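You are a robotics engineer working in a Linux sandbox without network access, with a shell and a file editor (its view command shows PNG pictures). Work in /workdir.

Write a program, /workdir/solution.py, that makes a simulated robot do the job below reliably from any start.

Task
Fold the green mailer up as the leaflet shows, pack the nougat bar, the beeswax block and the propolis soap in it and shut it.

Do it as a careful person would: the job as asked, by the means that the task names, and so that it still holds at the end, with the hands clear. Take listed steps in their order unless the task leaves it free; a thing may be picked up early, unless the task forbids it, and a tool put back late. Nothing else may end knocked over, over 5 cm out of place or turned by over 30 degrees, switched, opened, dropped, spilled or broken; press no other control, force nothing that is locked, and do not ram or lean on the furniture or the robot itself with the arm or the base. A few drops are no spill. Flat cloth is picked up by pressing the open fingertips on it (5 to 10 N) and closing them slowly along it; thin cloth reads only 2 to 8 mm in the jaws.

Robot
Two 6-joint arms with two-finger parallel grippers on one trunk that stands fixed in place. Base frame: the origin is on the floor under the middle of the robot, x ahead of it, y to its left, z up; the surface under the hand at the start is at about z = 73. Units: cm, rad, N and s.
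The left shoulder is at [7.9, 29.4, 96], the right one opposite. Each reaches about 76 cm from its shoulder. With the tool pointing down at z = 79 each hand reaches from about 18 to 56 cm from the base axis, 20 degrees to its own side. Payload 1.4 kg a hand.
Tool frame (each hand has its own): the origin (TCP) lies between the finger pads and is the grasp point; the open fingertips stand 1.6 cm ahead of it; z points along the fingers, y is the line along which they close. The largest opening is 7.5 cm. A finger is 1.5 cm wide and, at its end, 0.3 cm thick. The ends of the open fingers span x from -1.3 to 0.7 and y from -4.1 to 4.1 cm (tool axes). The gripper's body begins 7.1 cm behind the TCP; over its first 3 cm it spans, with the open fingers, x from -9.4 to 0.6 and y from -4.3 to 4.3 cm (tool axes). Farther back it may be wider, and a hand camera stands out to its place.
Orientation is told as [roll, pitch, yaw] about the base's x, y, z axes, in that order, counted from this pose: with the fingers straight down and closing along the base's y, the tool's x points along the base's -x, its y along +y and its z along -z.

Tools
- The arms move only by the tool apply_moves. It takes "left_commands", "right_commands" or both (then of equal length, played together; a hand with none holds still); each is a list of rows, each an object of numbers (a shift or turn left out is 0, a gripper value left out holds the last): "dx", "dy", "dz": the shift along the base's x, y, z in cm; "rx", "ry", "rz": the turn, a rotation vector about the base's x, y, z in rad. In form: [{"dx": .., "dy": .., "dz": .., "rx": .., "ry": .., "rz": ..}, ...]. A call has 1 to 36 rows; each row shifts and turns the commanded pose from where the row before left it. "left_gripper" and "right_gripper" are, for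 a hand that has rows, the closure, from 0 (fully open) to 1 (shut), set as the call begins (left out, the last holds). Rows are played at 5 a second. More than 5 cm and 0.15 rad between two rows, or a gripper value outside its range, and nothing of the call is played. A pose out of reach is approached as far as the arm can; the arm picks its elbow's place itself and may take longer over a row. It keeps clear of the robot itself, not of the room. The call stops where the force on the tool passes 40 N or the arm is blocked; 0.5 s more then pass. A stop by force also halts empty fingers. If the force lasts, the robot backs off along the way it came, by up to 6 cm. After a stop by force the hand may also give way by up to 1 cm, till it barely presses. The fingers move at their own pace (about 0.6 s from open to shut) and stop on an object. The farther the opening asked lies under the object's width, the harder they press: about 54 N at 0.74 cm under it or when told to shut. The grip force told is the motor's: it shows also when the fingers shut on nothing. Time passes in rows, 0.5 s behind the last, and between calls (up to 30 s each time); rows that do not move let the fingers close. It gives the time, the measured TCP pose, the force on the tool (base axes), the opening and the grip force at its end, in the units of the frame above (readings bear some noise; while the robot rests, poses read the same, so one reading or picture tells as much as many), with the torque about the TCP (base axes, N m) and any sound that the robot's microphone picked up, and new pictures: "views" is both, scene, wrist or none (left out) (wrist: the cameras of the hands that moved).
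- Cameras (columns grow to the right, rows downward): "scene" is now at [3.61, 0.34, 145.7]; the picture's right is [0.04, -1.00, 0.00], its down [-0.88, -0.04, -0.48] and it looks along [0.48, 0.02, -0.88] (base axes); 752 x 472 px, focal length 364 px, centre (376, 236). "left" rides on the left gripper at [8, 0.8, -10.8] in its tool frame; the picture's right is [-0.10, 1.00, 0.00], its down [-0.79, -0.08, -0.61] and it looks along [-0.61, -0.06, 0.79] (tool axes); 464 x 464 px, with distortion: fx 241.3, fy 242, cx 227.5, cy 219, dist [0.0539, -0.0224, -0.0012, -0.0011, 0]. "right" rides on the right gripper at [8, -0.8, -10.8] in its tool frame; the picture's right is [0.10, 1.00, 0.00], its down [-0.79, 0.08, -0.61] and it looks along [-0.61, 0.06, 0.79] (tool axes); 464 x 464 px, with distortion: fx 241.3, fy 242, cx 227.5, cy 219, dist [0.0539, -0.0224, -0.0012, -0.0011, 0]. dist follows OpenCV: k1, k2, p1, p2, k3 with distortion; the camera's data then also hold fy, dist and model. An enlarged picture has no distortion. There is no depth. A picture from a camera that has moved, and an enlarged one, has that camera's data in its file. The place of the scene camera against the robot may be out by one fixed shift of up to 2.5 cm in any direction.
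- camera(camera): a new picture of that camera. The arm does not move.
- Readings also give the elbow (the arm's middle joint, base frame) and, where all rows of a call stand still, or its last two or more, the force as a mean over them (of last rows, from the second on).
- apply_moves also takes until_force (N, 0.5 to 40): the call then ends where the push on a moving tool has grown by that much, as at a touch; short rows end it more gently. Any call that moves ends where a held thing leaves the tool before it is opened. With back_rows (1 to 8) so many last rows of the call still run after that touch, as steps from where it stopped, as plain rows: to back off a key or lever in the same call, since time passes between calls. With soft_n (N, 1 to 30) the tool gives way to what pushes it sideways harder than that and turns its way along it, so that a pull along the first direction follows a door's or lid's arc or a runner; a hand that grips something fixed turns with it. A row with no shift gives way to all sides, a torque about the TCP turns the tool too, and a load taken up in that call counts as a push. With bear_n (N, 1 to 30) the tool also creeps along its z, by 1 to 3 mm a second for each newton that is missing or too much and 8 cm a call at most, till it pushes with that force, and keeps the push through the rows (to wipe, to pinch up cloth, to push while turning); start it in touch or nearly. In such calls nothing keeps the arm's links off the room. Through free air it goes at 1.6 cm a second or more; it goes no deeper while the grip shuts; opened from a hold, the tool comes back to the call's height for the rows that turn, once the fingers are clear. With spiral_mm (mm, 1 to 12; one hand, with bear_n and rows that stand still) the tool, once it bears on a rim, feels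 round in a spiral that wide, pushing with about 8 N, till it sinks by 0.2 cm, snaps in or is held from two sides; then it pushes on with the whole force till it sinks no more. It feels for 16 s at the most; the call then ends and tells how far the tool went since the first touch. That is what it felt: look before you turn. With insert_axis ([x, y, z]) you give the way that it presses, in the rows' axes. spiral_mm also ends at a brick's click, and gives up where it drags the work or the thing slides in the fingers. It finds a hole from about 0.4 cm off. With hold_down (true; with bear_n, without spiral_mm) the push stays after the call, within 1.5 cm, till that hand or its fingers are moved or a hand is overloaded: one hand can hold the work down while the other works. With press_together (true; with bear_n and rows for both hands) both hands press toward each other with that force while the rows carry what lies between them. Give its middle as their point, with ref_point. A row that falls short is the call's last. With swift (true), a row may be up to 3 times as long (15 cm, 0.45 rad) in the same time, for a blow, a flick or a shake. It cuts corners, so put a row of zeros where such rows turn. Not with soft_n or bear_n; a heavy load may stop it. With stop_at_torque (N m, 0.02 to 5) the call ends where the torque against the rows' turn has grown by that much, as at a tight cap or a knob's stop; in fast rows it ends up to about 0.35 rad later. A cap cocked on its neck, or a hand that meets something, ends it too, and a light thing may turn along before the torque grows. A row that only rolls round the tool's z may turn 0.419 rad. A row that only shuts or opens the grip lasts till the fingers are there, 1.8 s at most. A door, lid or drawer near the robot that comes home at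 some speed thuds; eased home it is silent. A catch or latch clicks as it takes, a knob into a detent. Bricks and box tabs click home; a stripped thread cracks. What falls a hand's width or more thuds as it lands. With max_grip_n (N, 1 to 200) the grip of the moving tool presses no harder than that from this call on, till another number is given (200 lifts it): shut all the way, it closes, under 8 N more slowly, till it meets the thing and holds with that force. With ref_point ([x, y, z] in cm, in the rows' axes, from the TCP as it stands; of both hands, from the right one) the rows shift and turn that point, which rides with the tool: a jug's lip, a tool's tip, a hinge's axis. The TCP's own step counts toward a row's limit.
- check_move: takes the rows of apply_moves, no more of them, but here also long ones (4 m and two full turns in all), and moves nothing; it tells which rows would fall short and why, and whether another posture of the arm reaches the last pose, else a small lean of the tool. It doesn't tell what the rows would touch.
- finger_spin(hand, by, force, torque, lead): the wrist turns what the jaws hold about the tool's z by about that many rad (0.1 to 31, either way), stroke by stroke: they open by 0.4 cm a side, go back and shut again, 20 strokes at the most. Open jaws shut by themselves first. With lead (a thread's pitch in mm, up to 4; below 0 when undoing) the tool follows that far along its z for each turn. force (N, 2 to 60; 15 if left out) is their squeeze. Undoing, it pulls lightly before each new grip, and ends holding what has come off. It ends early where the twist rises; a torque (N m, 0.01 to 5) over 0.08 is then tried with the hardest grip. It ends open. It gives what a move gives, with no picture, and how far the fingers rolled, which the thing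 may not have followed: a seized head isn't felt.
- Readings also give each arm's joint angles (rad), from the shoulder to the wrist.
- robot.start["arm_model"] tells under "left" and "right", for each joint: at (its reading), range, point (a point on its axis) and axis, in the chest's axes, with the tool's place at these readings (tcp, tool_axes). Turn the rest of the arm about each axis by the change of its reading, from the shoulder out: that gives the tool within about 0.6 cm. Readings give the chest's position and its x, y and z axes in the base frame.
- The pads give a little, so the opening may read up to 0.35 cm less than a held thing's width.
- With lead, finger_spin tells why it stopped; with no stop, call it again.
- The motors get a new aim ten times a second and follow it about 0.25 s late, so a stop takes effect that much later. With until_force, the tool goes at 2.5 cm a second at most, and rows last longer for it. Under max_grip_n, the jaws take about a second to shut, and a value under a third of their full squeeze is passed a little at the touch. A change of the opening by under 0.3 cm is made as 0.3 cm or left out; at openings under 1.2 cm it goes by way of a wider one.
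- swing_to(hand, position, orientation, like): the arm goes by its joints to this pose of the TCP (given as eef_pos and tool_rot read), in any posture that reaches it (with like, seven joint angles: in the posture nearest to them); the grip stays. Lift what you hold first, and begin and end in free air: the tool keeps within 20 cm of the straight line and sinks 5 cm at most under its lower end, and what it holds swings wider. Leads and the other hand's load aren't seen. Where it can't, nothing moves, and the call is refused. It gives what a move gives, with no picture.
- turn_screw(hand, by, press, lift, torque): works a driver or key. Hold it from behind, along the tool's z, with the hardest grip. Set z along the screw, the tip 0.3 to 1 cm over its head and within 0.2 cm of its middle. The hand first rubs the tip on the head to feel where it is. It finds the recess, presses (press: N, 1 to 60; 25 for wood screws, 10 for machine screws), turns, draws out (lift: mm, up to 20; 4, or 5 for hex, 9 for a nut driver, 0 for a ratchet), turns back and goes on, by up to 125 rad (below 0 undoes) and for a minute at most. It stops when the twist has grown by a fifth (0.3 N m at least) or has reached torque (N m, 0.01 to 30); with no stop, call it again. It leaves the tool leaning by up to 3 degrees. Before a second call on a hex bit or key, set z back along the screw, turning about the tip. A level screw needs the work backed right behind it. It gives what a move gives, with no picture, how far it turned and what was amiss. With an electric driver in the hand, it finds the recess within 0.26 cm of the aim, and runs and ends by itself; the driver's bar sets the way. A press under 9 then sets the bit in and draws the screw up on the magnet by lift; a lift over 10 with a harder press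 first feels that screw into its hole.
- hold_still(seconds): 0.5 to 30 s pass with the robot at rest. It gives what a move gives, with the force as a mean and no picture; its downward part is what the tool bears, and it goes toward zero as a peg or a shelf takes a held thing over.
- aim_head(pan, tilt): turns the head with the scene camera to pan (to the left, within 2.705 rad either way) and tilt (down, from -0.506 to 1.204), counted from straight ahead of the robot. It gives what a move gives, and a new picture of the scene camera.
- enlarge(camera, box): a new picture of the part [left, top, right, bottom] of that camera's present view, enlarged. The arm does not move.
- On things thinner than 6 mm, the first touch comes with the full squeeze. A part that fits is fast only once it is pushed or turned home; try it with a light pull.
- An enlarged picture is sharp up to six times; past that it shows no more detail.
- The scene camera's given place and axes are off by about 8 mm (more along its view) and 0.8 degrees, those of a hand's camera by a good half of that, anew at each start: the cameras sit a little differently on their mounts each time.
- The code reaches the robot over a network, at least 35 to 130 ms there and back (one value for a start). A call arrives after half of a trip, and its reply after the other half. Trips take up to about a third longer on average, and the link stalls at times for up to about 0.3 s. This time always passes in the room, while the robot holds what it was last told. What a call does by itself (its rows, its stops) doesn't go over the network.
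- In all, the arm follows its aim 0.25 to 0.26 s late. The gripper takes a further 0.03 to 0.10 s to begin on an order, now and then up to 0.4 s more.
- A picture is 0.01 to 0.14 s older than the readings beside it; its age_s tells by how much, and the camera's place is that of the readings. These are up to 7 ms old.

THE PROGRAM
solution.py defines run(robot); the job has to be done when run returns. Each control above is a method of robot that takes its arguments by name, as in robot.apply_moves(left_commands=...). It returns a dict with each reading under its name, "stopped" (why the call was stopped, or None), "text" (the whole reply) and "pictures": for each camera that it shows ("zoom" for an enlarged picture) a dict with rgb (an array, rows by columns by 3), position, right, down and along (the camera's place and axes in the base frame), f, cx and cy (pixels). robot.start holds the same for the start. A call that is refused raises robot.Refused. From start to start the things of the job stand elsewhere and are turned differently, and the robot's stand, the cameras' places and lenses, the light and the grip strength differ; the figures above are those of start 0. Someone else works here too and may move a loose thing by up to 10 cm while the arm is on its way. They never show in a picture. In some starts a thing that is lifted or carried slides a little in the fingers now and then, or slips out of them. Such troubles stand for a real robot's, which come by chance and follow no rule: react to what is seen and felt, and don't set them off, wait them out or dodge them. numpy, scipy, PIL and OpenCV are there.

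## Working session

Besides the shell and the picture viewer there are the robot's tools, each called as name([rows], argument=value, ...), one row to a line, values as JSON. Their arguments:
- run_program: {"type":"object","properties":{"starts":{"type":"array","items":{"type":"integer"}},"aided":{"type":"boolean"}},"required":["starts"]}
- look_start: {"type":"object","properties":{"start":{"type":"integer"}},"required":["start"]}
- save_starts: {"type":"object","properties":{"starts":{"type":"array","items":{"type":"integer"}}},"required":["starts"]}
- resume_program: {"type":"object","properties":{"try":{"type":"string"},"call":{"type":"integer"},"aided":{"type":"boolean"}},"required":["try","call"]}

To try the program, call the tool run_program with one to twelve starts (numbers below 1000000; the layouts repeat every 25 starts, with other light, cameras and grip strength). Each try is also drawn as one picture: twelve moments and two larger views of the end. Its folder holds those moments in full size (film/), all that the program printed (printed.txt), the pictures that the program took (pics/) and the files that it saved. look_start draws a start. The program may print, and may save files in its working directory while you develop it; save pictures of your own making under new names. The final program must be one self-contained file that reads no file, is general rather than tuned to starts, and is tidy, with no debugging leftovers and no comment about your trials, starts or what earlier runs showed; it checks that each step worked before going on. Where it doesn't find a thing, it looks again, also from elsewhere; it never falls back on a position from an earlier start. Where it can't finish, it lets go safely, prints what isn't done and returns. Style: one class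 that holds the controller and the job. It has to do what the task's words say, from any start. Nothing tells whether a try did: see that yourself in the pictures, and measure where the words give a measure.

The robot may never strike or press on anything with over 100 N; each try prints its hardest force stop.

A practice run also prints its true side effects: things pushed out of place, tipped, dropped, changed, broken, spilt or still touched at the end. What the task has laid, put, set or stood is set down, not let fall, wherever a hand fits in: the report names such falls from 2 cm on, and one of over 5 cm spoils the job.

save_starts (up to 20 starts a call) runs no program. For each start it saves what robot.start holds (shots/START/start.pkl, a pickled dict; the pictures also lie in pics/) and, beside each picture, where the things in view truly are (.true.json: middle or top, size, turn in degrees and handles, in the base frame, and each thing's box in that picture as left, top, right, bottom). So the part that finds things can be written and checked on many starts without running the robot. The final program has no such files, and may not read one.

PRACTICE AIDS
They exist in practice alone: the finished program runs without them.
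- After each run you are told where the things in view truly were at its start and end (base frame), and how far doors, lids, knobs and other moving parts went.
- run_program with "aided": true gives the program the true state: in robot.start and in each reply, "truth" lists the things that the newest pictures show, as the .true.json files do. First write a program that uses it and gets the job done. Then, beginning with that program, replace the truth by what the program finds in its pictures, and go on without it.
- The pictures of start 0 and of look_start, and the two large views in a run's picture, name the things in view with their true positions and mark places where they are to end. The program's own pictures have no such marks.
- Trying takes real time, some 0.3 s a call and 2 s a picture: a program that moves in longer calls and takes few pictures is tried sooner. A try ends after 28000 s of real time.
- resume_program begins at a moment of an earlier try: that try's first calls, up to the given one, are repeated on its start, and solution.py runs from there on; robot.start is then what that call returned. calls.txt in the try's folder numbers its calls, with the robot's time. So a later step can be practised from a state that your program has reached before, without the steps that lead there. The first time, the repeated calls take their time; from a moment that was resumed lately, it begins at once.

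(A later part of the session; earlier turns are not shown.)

run_program(starts=[1001,1008,1019,1021,1022,1023])

```text
start 1001: the program ran to its end; ended at 732 s after 486 calls; force stops 0; side effects: none; picture: runs/166_start1001/film.png
truly, at the start (base frame, cm): green mailer middle [38.5, 5.2, 73.1], turned 143.0 degrees; nougat bar middle [26.6, 34.5, 73.8], turned -174.0 degrees; green mailer inside top [38.2, 4.8, 73.3], turned 143.0 degrees; beeswax block middle [33.3, 27.2, 73.8], turned 79.0 degrees; propolis soap middle [44.4, -16.0, 73.9], turned 101.0 degrees; green mailer lid middle [30.0, -5.9, 73.1], turned to -0.0 degrees (shut 90.0, open 0.0); green mailer left lid wing middle [37.0, -11.4, 73.1], turned to 0.0 degrees (shut 90.0, open 0.0); green mailer tuck flap middle [26.0, -11.1, 73.1], turned to -0.0 degrees (shut 90.0, open 0.0); green mailer back wall middle [34.2, -0.5, 73.1], turned to -0.0 degrees (shut 90.0, open 0.0); green mailer left back ear middle [42.2, -6.4, 73.1], turned to 0.0 degrees (shut 90.0, open 0.0); green mailer right lid wing middle [22.9, -0.5, 73.1], turned to 0.0 degrees (shut 90.0, open 0.0); green mailer right back ear middle [26.4, 5.7, 73.1], turned to 0.0 degrees (shut 90.0, open 0.0); green mailer left outer wall middle [47.0, -1.4, 73.1], turned to -0.0 degrees (shut 90.0, open 0.0); green mailer left wall top middle [49.2, -3.1, 73.1], turned to -0.0 degrees (shut 90.0, open 0.0); green mailer right front ear middle [34.8, 16.7, 73.1], turned to -0.0 degrees (shut 90.0, open 0.0); green mailer left inner wall middle [51.3, -4.7, 73.1], turned to 0.0 degrees (shut 90.0, open 0.0)
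truly, at the end (base frame, cm): green mailer middle [41.1, 0.0, 73.1], turned -87.0 degrees; green mailer left wall top middle [40.6, 8.0, 77.9], turned to 94.1 degrees (shut 90.0, open 0.0); green mailer right wall top middle [41.5, -8.0, 77.9], turned to 93.5 degrees (shut 90.0, open 0.0); green mailer left outer wall middle [40.6, 8.3, 75.6], turned to 89.4 degrees (shut 90.0, open 0.0); green mailer right outer wall middle [41.5, -8.3, 75.6], turned to 89.4 degrees (shut 90.0, open 0.0); green mailer right front ear middle [38.8, -8.2, 75.4], turned to 89.3 degrees (shut 90.0, open 0.0); green mailer left front ear middle [37.9, 7.8, 75.4], turned to 89.4 degrees (shut 90.0, open 0.0); green mailer left inner wall middle [40.6, 7.6, 75.6], turned to 85.0 degrees (shut 90.0, open 0.0); green mailer left lid wing middle [40.7, 7.2, 76.1], turned to 88.6 degrees (shut 90.0, open 0.0); green mailer right inner wall middle [41.5, -7.6, 75.6], turned to 85.7 degrees (shut 90.0, open 0.0); green mailer right lid wing middle [41.6, -7.2, 76.1], turned to 88.6 degrees (shut 90.0, open 0.0); green mailer lid middle [41.1, 0.0, 77.8], turned to 91.2 degrees (shut 90.0, open 0.0); green mailer tuck flap middle [36.7, -0.3, 75.6], turned to 88.2 degrees (shut 90.0, open 0.0); green mailer front wall middle [36.4, -0.3, 75.5], turned to 89.7 degrees (shut 90.0, open 0.0); green mailer back wall middle [45.7, 0.3, 75.6], turned to 90.8 degrees (shut 90.0, open 0.0); leaflet middle [72.3, -8.8, 86.3], turned -85.0 degrees
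truly, parts that move: green mailer lid turns from 90 (shut) to 0 (open) degrees: -0 at the start, -39.7 to 91.2 on the way, 91.2 at the end; green mailer left lid wing turns from 90 (shut) to 0 (open) degrees: 0 at the start, -1.5 to 134.5 on the way, 88.6 at the end; green mailer tuck flap turns from 90 (shut) to 0 (open) degrees: -0 at the start, -16.3 to 122.3 on the way, 88.2 at the end; green mailer back wall turns from 90 (shut) to 0 (open) degrees: -0 at the start, -0 to 137.9 on the way, 90.8 at the end; green mailer left back ear turns from 90 (shut) to 0 (open) degrees: 0 at the start, -7.4 to 131.6 on the way, 89.3 at the end; green mailer right lid wing turns from 90 (shut) to 0 (open) degrees: 0 at the start, -2.3 to 142.2 on the way, 88.6 at the end; green mailer right back ear turns from 90 (shut) to 0 (open) degrees: 0 at the start, -5.6 to 133.3 on the way, 89.3 at the end; green mailer left outer wall turns from 90 (shut) to 0 (open) degrees: -0 at the start, -0 to 90.6 on the way, 89.4 at the end

start 1008: the program ran to its end; ended at 712 s after 480 calls; force stops 0; side effects: none; picture: runs/166_start1008/film.png
truly, at the start (base frame, cm): green mailer middle [41.1, -13.3, 73.1], turned -149.0 degrees; nougat bar middle [30.9, 25.2, 73.8], turned -74.0 degrees; green mailer inside top [41.3, -13.6, 73.3], turned -149.0 degrees; beeswax block middle [37.6, 13.3, 73.8], turned 133.0 degrees; propolis soap middle [32.6, -40.6, 73.9], turned 41.0 degrees; green mailer right back ear middle [36.1, -24.3, 73.1], turned to 0.0 degrees (shut 90.0, open 0.0); green mailer right lid wing middle [40.6, -29.8, 73.1], turned to 0.0 degrees (shut 90.0, open 0.0); green mailer right wall top middle [29.5, -20.2, 73.1], turned to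 -0.0 degrees (shut 90.0, open 0.0); green mailer right outer wall middle [31.8, -18.8, 73.1], turned to -0.0 degrees (shut 90.0, open 0.0); green mailer right inner wall middle [27.2, -21.5, 73.1], turned to 0.0 degrees (shut 90.0, open 0.0); green mailer back wall middle [44.7, -19.3, 73.1], turned to -0.0 degrees (shut 90.0, open 0.0); green mailer lid middle [48.2, -25.3, 73.1], turned to -0.0 degrees (shut 90.0, open 0.0); green mailer right front ear middle [29.0, -12.4, 73.1], turned to -0.0 degrees (shut 90.0, open 0.0); green mailer tuck flap middle [51.5, -30.9, 73.1], turned to -0.0 degrees (shut 90.0, open 0.0); green mailer front wall middle [37.5, -7.2, 73.1], turned to 0.0 degrees (shut 90.0, open 0.0); green mailer left lid wing middle [55.9, -20.8, 73.1], turned to 0.0 degrees (shut 90.0, open 0.0)
truly, at the end (base frame, cm): green mailer middle [38.8, 0.1, 73.1], turned -93.0 degrees; green mailer right wall top middle [38.4, -7.9, 77.9], turned to 92.8 degrees (shut 90.0, open 0.0); green mailer left wall top middle [39.2, 8.1, 77.9], turned to 94.1 degrees (shut 90.0, open 0.0); green mailer right outer wall middle [38.4, -8.2, 75.6], turned to 89.4 degrees (shut 90.0, open 0.0); green mailer left outer wall middle [39.3, 8.5, 75.6], turned to 89.4 degrees (shut 90.0, open 0.0); green mailer left front ear middle [36.5, 8.3, 75.4], turned to 89.3 degrees (shut 90.0, open 0.0); green mailer right front ear middle [35.7, -7.7, 75.4], turned to 89.3 degrees (shut 90.0, open 0.0); green mailer right inner wall middle [38.4, -7.5, 75.6], turned to 86.3 degrees (shut 90.0, open 0.0); green mailer left inner wall middle [39.2, 7.8, 75.6], turned to 85.0 degrees (shut 90.0, open 0.0); green mailer right lid wing middle [38.5, -7.1, 76.0], turned to 88.6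 degrees (shut 90.0, open 0.0); green mailer left lid wing middle [39.3, 7.4, 76.0], turned to 88.6 degrees (shut 90.0, open 0.0); green mailer lid middle [38.9, 0.1, 77.7], turned to 91.5 degrees (shut 90.0, open 0.0); green mailer front wall middle [34.1, 0.4, 75.5], turned to 89.2 degrees (shut 90.0, open 0.0); green mailer tuck flap middle [34.4, 0.3, 75.4], turned to 88.0 degrees (shut 90.0, open 0.0); green mailer back wall middle [43.4, -0.1, 75.6], turned to 91.4 degrees (shut 90.0, open 0.0); leaflet middle [72.6, -17.1, 86.3], turned -80.0 degrees
truly, parts that move: green mailer right back ear turns from 90 (shut) to 0 (open) degrees: 0 at the start, -5.5 to 137.3 on the way, 89.3 at the end; green mailer right lid wing turns from 90 (shut) to 0 (open) degrees: 0 at the start, -1.1 to 141.7 on the way, 88.6 at the end; green mailer right wall top turns from 90 (shut) to 0 (open) degrees: -0 at the start, -0 to 94.6 on the way, 92.8 at the end; green mailer right outer wall turns from 90 (shut) to 0 (open) degrees: -0 at the start, -0 to 92.9 on the way, 89.4 at the end; green mailer right inner wall turns from 90 (shut) to 0 (open) degrees: 0 at the start, 0 to 110 on the way, 86.3 at the end; green mailer back wall turns from 90 (shut) to 0 (open) degrees: -0 at the start, -0 to 137.9 on the way, 91.4 at the end; green mailer lid turns from 90 (shut) to 0 (open) degrees: -0 at the start, -37.5 to 91.5 on the way, 91.5 at the end; green mailer right front ear turns from 90 (shut) to 0 (open) degrees: -0 at the start, -8.8 to 141.6 on the way, 89.3 at the end
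trying again: a move was stopped (stopped in row 9 (left hand): the held thing left the tool; the commanded pose is now the measured one)

start 1019: the program ran to its end; ended at 698 s after 448 calls; force stops 0; side effects: none; picture: runs/166_start1019/film.png
truly, at the start (base frame, cm): green mailer middle [47.7, -0.9, 73.1], turned -132.0 degrees; nougat bar middle [43.1, 17.3, 73.8], turned -136.0 degrees; green mailer inside top [48.0, -1.1, 73.3], turned -132.0 degrees; beeswax block middle [53.4, 25.9, 73.8], turned -96.0 degrees; propolis soap middle [44.9, -35.9, 73.9], turned -143.0 degrees; green mailer right front ear middle [36.0, -3.8, 73.1], turned to -0.0 degrees (shut 90.0, open 0.0); green mailer right inner wall middle [37.0, -13.0, 73.1], turned to 0.0 degrees (shut 90.0, open 0.0); green mailer right wall top middle [38.8, -11.0, 73.1], turned to -0.0 degrees (shut 90.0, open 0.0); green mailer right outer wall middle [40.6, -8.9, 73.1], turned to -0.0 degrees (shut 90.0, open 0.0); green mailer right back ear middle [46.3, -12.9, 73.1], turned to 0.0 degrees (shut 90.0, open 0.0); green mailer front wall middle [42.5, 3.8, 73.1], turned to 0.0 degrees (shut 90.0, open 0.0); green mailer back wall middle [53.0, -5.6, 73.1], turned to -0.0 degrees (shut 90.0, open 0.0); green mailer right lid wing middle [52.3, -16.8, 73.1], turned to 0.0 degrees (shut 90.0, open 0.0); green mailer left front ear middle [49.2, 11.2, 73.1], turned to -0.0 degrees (shut 90.0, open 0.0); green mailer lid middle [58.2, -10.1, 73.1], turned to -0.0 degrees (shut 90.0, open 0.0); green mailer left outer wall middle [54.9, 7.2, 73.1], turned to -0.0 degrees (shut 90.0, open 0.0)
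truly, at the end (base frame, cm): green mailer middle [39.3, -0.2, 73.1], turned -89.0 degrees; green mailer left wall top middle [39.2, 7.9, 77.9], turned to 94.1 degrees (shut 90.0, open 0.0); green mailer right wall top middle [39.4, -8.2, 77.9], turned to 93.1 degrees (shut 90.0, open 0.0); green mailer left outer wall middle [39.2, 8.2, 75.6], turned to 89.4 degrees (shut 90.0, open 0.0); green mailer right outer wall middle [39.4, -8.5, 75.6], turned to 89.4 degrees (shut 90.0, open 0.0); green mailer left front ear middle [36.5, 7.8, 75.4], turned to 89.3 degrees (shut 90.0, open 0.0); green mailer right front ear middle [36.7, -8.2, 75.4], turned to 89.3 degrees (shut 90.0, open 0.0); green mailer left inner wall middle [39.2, 7.5, 75.6], turned to 85.0 degrees (shut 90.0, open 0.0); green mailer left lid wing middle [39.3, 7.1, 76.1], turned to 88.6 degrees (shut 90.0, open 0.0); green mailer right inner wall middle [39.4, -7.8, 75.6], turned to 86.0 degrees (shut 90.0, open 0.0); green mailer right lid wing middle [39.5, -7.4, 76.0], turned to 88.6 degrees (shut 90.0, open 0.0); green mailer lid middle [39.4, -0.1, 77.7], turned to 91.5 degrees (shut 90.0, open 0.0); green mailer tuck flap middle [35.0, -0.2, 75.5], turned to 87.9 degrees (shut 90.0, open 0.0); green mailer front wall middle [34.7, -0.2, 75.5], turned to 89.4 degrees (shut 90.0, open 0.0); green mailer back wall middle [43.9, -0.1, 75.6], turned to 91.2 degrees (shut 90.0, open 0.0)
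truly, parts that move: green mailer right front ear turns from 90 (shut) to 0 (open) degrees: -0 at the start, -14.8 to 146.6 on the way, 89.3 at the end; green mailer right inner wall turns from 90 (shut) to 0 (open) degrees: 0 at the start, 0 to 109.5 on the way, 86 at the end; green mailer right wall top turns from 90 (shut) to 0 (open) degrees: -0 at the start, -0 to 94.5 on the way, 93.1 at the end; green mailer right outer wall turns from 90 (shut) to 0 (open) degrees: -0 at the start, -0 to 92.6 on the way, 89.4 at the end; green mailer right back ear turns from 90 (shut) to 0 (open) degrees: 0 at the start, -11.9 to 129.9 on the way, 90 at the end; green mailer front wall turns from 90 (shut) to 0 (open) degrees: 0 at the start, 0 to 142.4 on the way, 89.4 at the end; green mailer back wall turns from 90 (shut) to 0 (open) degrees: -0 at the start, -0 to 138.4 on the way, 91.2 at the end; green mailer right lid wing turns from 90 (shut) to 0 (open) degrees: 0 at the start, -1.6 to 139.8 on the way, 88.6 at the end

start 1021: the program ran to its end; ended at 720 s after 468 calls; force stops 0; side effects: none; picture: runs/166_start1021/film.png
truly, at the start (base frame, cm): green mailer middle [43.7, -1.6, 73.1], turned -109.0 degrees; nougat bar middle [36.1, 30.2, 73.8], turned 112.0 degrees; green mailer inside top [44.1, -1.7, 73.3], turned -109.0 degrees; beeswax block middle [54.6, 20.1, 73.8], turned 68.0 degrees; propolis soap middle [40.9, -34.2, 73.9], turned 115.0 degrees; green mailer left front ear middle [40.5, 10.1, 73.1], turned to -0.0 degrees (shut 90.0, open 0.0); green mailer left inner wall middle [49.1, 13.6, 73.1], turned to 0.0 degrees (shut 90.0, open 0.0); green mailer left wall top middle [48.2, 11.1, 73.1], turned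 to -0.0 degrees (shut 90.0, open 0.0); green mailer left outer wall middle [47.3, 8.6, 73.1], turned to -0.0 degrees (shut 90.0, open 0.0); green mailer front wall middle [37.1, 0.8, 73.1], turned to 0.0 degrees (shut 90.0, open 0.0); green mailer right front ear middle [33.9, -8.7, 73.1], turned to -0.0 degrees (shut 90.0, open 0.0); green mailer right inner wall middle [38.3, -16.8, 73.1], turned to 0.0 degrees (shut 90.0, open 0.0); green mailer right wall top middle [39.2, -14.3, 73.1], turned to -0.0 degrees (shut 90.0, open 0.0); green mailer right outer wall middle [40.1, -11.7, 73.1], turned to -0.0 degrees (shut 90.0, open 0.0); green mailer left back ear middle [53.5, 5.5, 73.1], turned to 0.0 degrees (shut 90.0, open 0.0); green mailer right back ear middle [46.9, -13.3, 73.1], turned to 0.0 degrees (shut 90.0, open 0.0)
truly, at the end (base frame, cm): green mailer middle [41.4, 0.1, 73.1], turned -92.0 degrees; green mailer right wall top middle [41.1, -7.9, 77.9], turned to 93.4 degrees (shut 90.0, open 0.0); green mailer left wall top middle [41.7, 8.1, 77.9], turned to 94.1 degrees (shut 90.0, open 0.0); green mailer left front ear middle [39.0, 8.2, 75.4], turned to 89.3 degrees (shut 90.0, open 0.0); green mailer left outer wall middle [41.7, 8.5, 75.6], turned to 89.4 degrees (shut 90.0, open 0.0); green mailer right outer wall middle [41.1, -8.2, 75.6], turned to 89.4 degrees (shut 90.0, open 0.0); green mailer right front ear middle [38.4, -7.8, 75.4], turned to 89.3 degrees (shut 90.0, open 0.0); green mailer left inner wall middle [41.7, 7.8, 75.6], turned to 85.1 degrees (shut 90.0, open 0.0); green mailer right inner wall middle [41.1, -7.5, 75.6], turned to 85.7 degrees (shut 90.0, open 0.0); green mailer left lid wing middle [41.8, 7.4, 76.1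], turned to 88.6 degrees (shut 90.0, open 0.0); green mailer right lid wing middle [41.2, -7.1, 76.1], turned to 88.6 degrees (shut 90.0, open 0.0); green mailer lid middle [41.5, 0.1, 77.8], turned to 91.2 degrees (shut 90.0, open 0.0); green mailer front wall middle [36.7, 0.3, 75.5], turned to 89.5 degrees (shut 90.0, open 0.0); green mailer tuck flap middle [37.0, 0.3, 75.5], turned to 88.2 degrees (shut 90.0, open 0.0); green mailer back wall middle [46.0, -0.1, 75.6], turned to 91.0 degrees (shut 90.0, open 0.0); leaflet middle [78.2, 5.0, 86.3], turned -89.0 degrees
truly, parts that move: green mailer left front ear turns from 90 (shut) to 0 (open) degrees: -0 at the start, -9.5 to 149.1 on the way, 89.3 at the end; green mailer left inner wall turns from 90 (shut) to 0 (open) degrees: 0 at the start, 0 to 109 on the way, 85.1 at the end; green mailer left wall top turns from 90 (shut) to 0 (open) degrees: -0 at the start, -0 to 99.4 on the way, 94.1 at the end; green mailer left outer wall turns from 90 (shut) to 0 (open) degrees: -0 at the start, -0 to 90.6 on the way, 89.4 at the end; green mailer front wall turns from 90 (shut) to 0 (open) degrees: 0 at the start, 0 to 140.2 on the way, 89.5 at the end; green mailer right front ear turns from 90 (shut) to 0 (open) degrees: -0 at the start, -9.5 to 144.1 on the way, 89.3 at the end; green mailer right inner wall turns from 90 (shut) to 0 (open) degrees: 0 at the start, 0 to 109.7 on the way, 85.7 at the end; green mailer right wall top turns from 90 (shut) to 0 (open) degrees: -0 at the start, -0 to 94.6 on the way, 93.4 at the end

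start 1022: the program ran to its end; ended at 693 s after 445 calls; force stops 0; side effects: none; picture: runs/166_start1022/film.png
truly, at the start (base frame, cm): green mailer middle [42.2, -5.6, 73.1], turned -23.0 degrees; nougat bar middle [38.4, 24.7, 73.8], turned -28.0 degrees; green mailer inside top [42.4, -5.3, 73.3], turned -23.0 degrees; beeswax block middle [52.1, 24.9, 73.8], turned -74.0 degrees; propolis soap middle [29.3, -23.8, 73.9], turned -10.0 degrees; green mailer left front ear middle [30.4, -8.2, 73.1], turned to -0.0 degrees (shut 90.0, open 0.0); green mailer front wall middle [39.5, -12.1, 73.1], turned to 0.0 degrees (shut 90.0, open 0.0); green mailer left outer wall middle [32.3, -1.5, 73.1], turned to -0.0 degrees (shut 90.0, open 0.0); green mailer left wall top middle [29.8, -0.5, 73.1], turned to -0.0 degrees (shut 90.0, open 0.0); green mailer left inner wall middle [27.3, 0.5, 73.1], turned to 0.0 degrees (shut 90.0, open 0.0); green mailer right front ear middle [48.8, -15.8, 73.1], turned to -0.0 degrees (shut 90.0, open 0.0); green mailer left back ear middle [35.7, 4.6, 73.1], turned to 0.0 degrees (shut 90.0, open 0.0); green mailer back wall middle [44.9, 0.9, 73.1], turned to -0.0 degrees (shut 90.0, open 0.0); green mailer right outer wall middle [52.2, -9.8, 73.1], turned to -0.0 degrees (shut 90.0, open 0.0); green mailer right wall top middle [54.7, -10.8, 73.1], turned to -0.0 degrees (shut 90.0, open 0.0); green mailer right back ear middle [54.1, -3.1, 73.1], turned to 0.0 degrees (shut 90.0, open 0.0)
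truly, at the end (base frame, cm): green mailer middle [40.9, -0.1, 73.1], turned -88.0 degrees; green mailer right wall top middle [41.2, -8.1, 77.9], turned to 93.8 degrees (shut 90.0, open 0.0); green mailer left wall top middle [40.6, 7.9, 77.9], turned to 94.1 degrees (shut 90.0, open 0.0); green mailer right outer wall middle [41.2, -8.4, 75.6], turned to 89.4 degrees (shut 90.0, open 0.0); green mailer right front ear middle [38.5, -8.2, 75.4], turned to 89.3 degrees (shut 90.0, open 0.0); green mailer left outer wall middle [40.6, 8.3, 75.6], turned to 89.4 degrees (shut 90.0, open 0.0); green mailer right inner wall middle [41.2, -7.7, 75.6], turned to 85.3 degrees (shut 90.0, open 0.0); green mailer left front ear middle [37.9, 7.8, 75.4], turned to 89.3 degrees (shut 90.0, open 0.0); green mailer right lid wing middle [41.3, -7.3, 76.0], turned to 88.6 degrees (shut 90.0, open 0.0); green mailer left inner wall middle [40.6, 7.6, 75.6], turned to 85.0 degrees (shut 90.0, open 0.0); green mailer left lid wing middle [40.7, 7.2, 76.0], turned to 88.6 degrees (shut 90.0, open 0.0); green mailer lid middle [40.9, -0.1, 77.7], turned to 91.5 degrees (shut 90.0, open 0.0); green mailer tuck flap middle [36.5, -0.3, 75.4], turned to 88.0 degrees (shut 90.0, open 0.0); green mailer front wall middle [36.2, -0.3, 75.5], turned to 89.1 degrees (shut 90.0, open 0.0); green mailer back wall middle [45.5, 0.1, 75.6], turned to 91.4 degrees (shut 90.0, open 0.0); leaflet middle [73.6, 6.5, 86.3], turned -82.0 degrees
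truly, parts that move: green mailer left front ear turns from 90 (shut) to 0 (open) degrees: -0 at the start, -10.3 to 141.3 on the way, 89.3 at the end; green mailer front wall turns from 90 (shut) to 0 (open) degrees: 0 at the start, 0 to 140.4 on the way, 89.1 at the end; green mailer left outer wall turns from 90 (shut) to 0 (open) degrees: -0 at the start, -0 to 90.6 on the way, 89.4 at the end; green mailer left wall top turns from 90 (shut) to 0 (open) degrees: -0 at the start, -0 to 99.6 on the way, 94.1 at the end; green mailer left inner wall turns from 90 (shut) to 0 (open) degrees: 0 at the start, 0 to 92.2 on the way, 85 at the end; green mailer right front ear turns from 90 (shut) to 0 (open) degrees: -0 at the start, -10.3 to 139 on the way, 89.3 at the end; green mailer left back ear turns from 90 (shut) to 0 (open) degrees: 0 at the start, -9.4 to 132.7 on the way, 90.1 at the end; green mailer back wall turns from 90 (shut) to 0 (open) degrees: -0 at the start, -0 to 136.9 on the way, 91.4 at the end

start 1023: the program ran to its end; ended at 709 s after 458 calls; force stops 0; side effects: none; picture: runs/166_start1023/film.png
truly, at the start (base frame, cm): green mailer middle [30.5, 4.0, 73.1], turned 144.0 degrees; nougat bar middle [49.3, 27.2, 73.8], turned -134.0 degrees; green mailer inside top [30.2, 3.6, 73.3], turned 144.0 degrees; beeswax block middle [43.6, 42.4, 73.8], turned 162.0 degrees; propolis soap middle [34.3, -25.7, 73.9], turned 24.0 degrees; green mailer back wall middle [26.3, -1.7, 73.1], turned to -0.0 degrees (shut 90.0, open 0.0); green mailer lid middle [22.2, -7.3, 73.1], turned to -0.0 degrees (shut 90.0, open 0.0); green mailer left back ear middle [34.4, -7.5, 73.1], turned to 0.0 degrees (shut 90.0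, open 0.0); green mailer left lid wing middle [29.3, -12.6, 73.1], turned to 0.0 degrees (shut 90.0, open 0.0); green mailer tuck flap middle [18.3, -12.5, 73.1], turned to -0.0 degrees (shut 90.0, open 0.0); green mailer left outer wall middle [39.1, -2.4, 73.1], turned to -0.0 degrees (shut 90.0, open 0.0); green mailer right lid wing middle [15.0, -2.0, 73.1], turned to 0.0 degrees (shut 90.0, open 0.0); green mailer right back ear middle [18.4, 4.3, 73.1], turned to 0.0 degrees (shut 90.0, open 0.0); green mailer left wall top middle [41.3, -4.0, 73.1], turned to -0.0 degrees (shut 90.0, open 0.0); green mailer right outer wall middle [21.8, 10.3, 73.1], turned to -0.0 degrees (shut 90.0, open 0.0); green mailer right front ear middle [26.5, 15.4, 73.1], turned to -0.0 degrees (shut 90.0, open 0.0)
truly, at the end (base frame, cm): green mailer middle [39.7, -0.8, 73.1], turned -92.0 degrees; green mailer right wall top middle [39.5, -8.8, 77.9], turned to 92.7 degrees (shut 90.0, open 0.0); green mailer left wall top middle [39.9, 7.2, 77.9], turned to 94.3 degrees (shut 90.0, open 0.0); green mailer right outer wall middle [39.5, -9.2, 75.6], turned to 89.4 degrees (shut 90.0, open 0.0); green mailer right front ear middle [36.8, -8.7, 75.4], turned to 89.3 degrees (shut 90.0, open 0.0); green mailer right inner wall middle [39.5, -8.4, 75.6], turned to 86.5 degrees (shut 90.0, open 0.0); green mailer right lid wing middle [39.6, -8.0, 76.0], turned to 88.6 degrees (shut 90.0, open 0.0); green mailer left outer wall middle [40.0, 7.5, 75.6], turned to 89.4 degrees (shut 90.0, open 0.0); green mailer left front ear middle [37.2, 7.3, 75.4], turned to 89.3 degrees (shut 90.0, open 0.0); green mailer left inner wall middle [39.9, 6.8, 75.6], turned to 84.8 degrees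 (shut 90.0, open 0.0); green mailer left lid wing middle [40.0, 6.4, 76.1], turned to 88.6 degrees (shut 90.0, open 0.0); green mailer lid middle [39.8, -0.8, 77.7], turned to 91.5 degrees (shut 90.0, open 0.0); green mailer tuck flap middle [35.3, -0.7, 75.5], turned to 88.0 degrees (shut 90.0, open 0.0); green mailer front wall middle [35.0, -0.7, 75.5], turned to 89.4 degrees (shut 90.0, open 0.0); green mailer back wall middle [44.3, -0.9, 75.6], turned to 91.2 degrees (shut 90.0, open 0.0); leaflet middle [69.2, 6.1, 86.3], turned -90.0 degrees
truly, parts that move: green mailer back wall turns from 90 (shut) to 0 (open) degrees: -0 at the start, -0 to 138.8 on the way, 91.2 at the end; green mailer lid turns from 90 (shut) to 0 (open) degrees: -0 at the start, -40.4 to 91.5 on the way, 91.5 at the end; green mailer left back ear turns from 90 (shut) to 0 (open) degrees: 0 at the start, -9.6 to 131.9 on the way, 89.3 at the end; green mailer left lid wing turns from 90 (shut) to 0 (open) degrees: 0 at the start, -2 to 140.6 on the way, 88.6 at the end; green mailer tuck flap turns from 90 (shut) to 0 (open) degrees: -0 at the start, -16.7 to 126.2 on the way, 88 at the end; green mailer left outer wall turns from 90 (shut) to 0 (open) degrees: -0 at the start, -0 to 90.6 on the way, 89.4 at the end; green mailer right lid wing turns from 90 (shut) to 0 (open) degrees: 0 at the start, -0.5 to 142.3 on the way, 88.6 at the end; green mailer right back ear turns from 90 (shut) to 0 (open) degrees: 0 at the start, -6.7 to 138.6 on the way, 89.3 at the end
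```

```bash
cd /workdir && cmp solution.py keep/final_v1.py && echo same && ls runs | tail -12 && ls runs/166_start1001* | head -30
```

```text
same
165_start312
165_start314
165_start315
165_start316
165_start317
165_start324
166_start1001
166_start1008
166_start1019
166_start1021
166_start1022
166_start1023
calls.txt
film
film.png
pics
printed.txt
solution.py
```

View /workdir/runs/166_start1008/film.png

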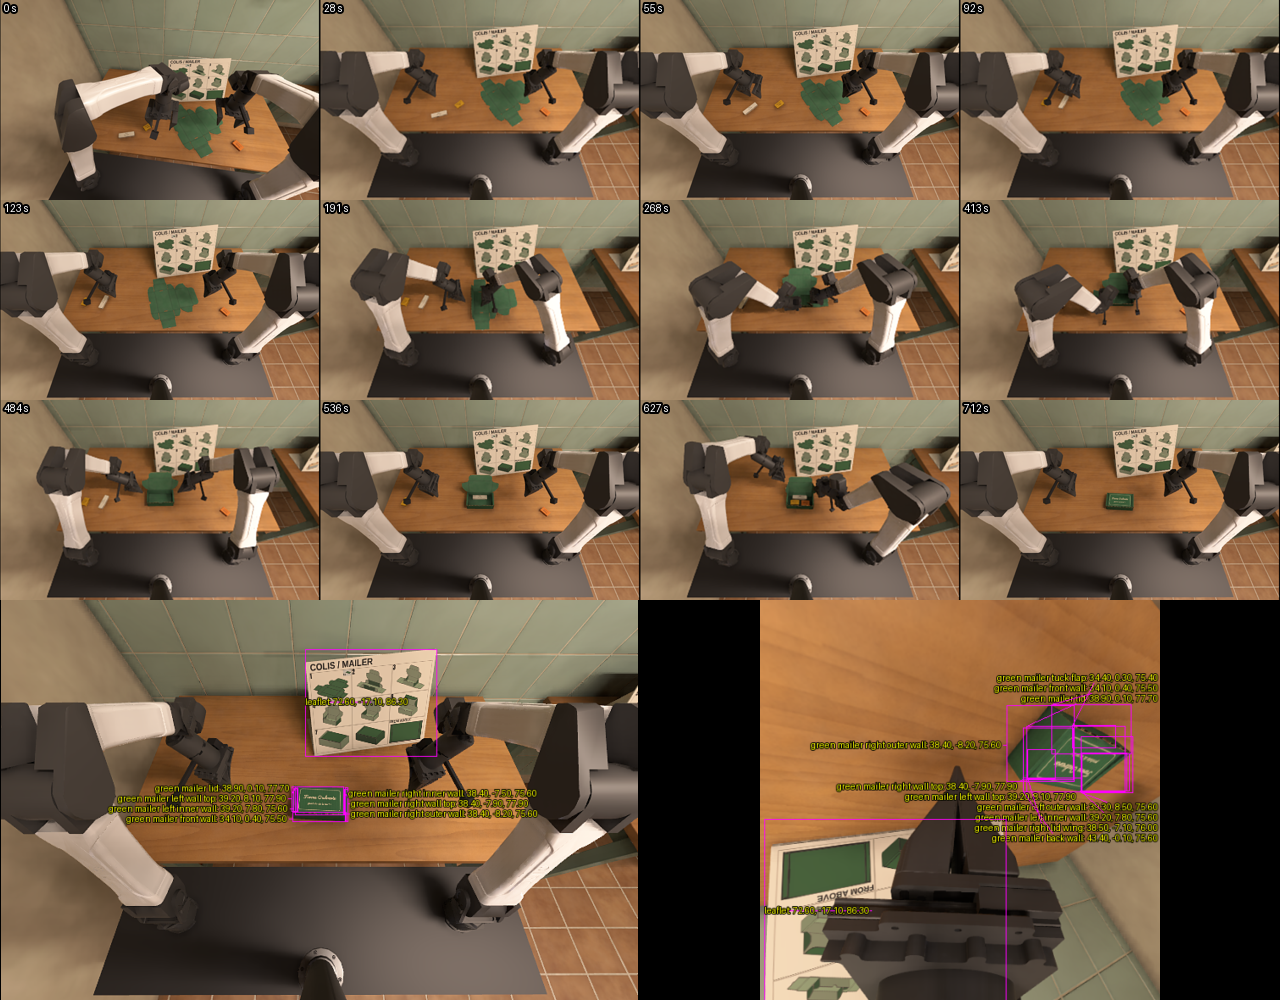

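```bash
cd /workdir && for s in 1001 1008 1019 1021 1022 1023; do echo == $s; cut -c1-200 runs/166_start$s/printed.txt | head -20; tail -1 runs/166_start$s/calls.txt | cut -c1-150; done
```

```text
== 1001
486 732.0 s enlarge
== 1008
trying again: a move was stopped (stopped in row 9 (left hand): the held thing left the tool; the commanded pose is now the measured one)
480 712.4 s enlarge
== 1019
448 698.1 s enlarge
== 1021
468 719.7 s enlarge
== 1022
445 692.7 s enlarge
== 1023
458 709.0 s enlarge
```

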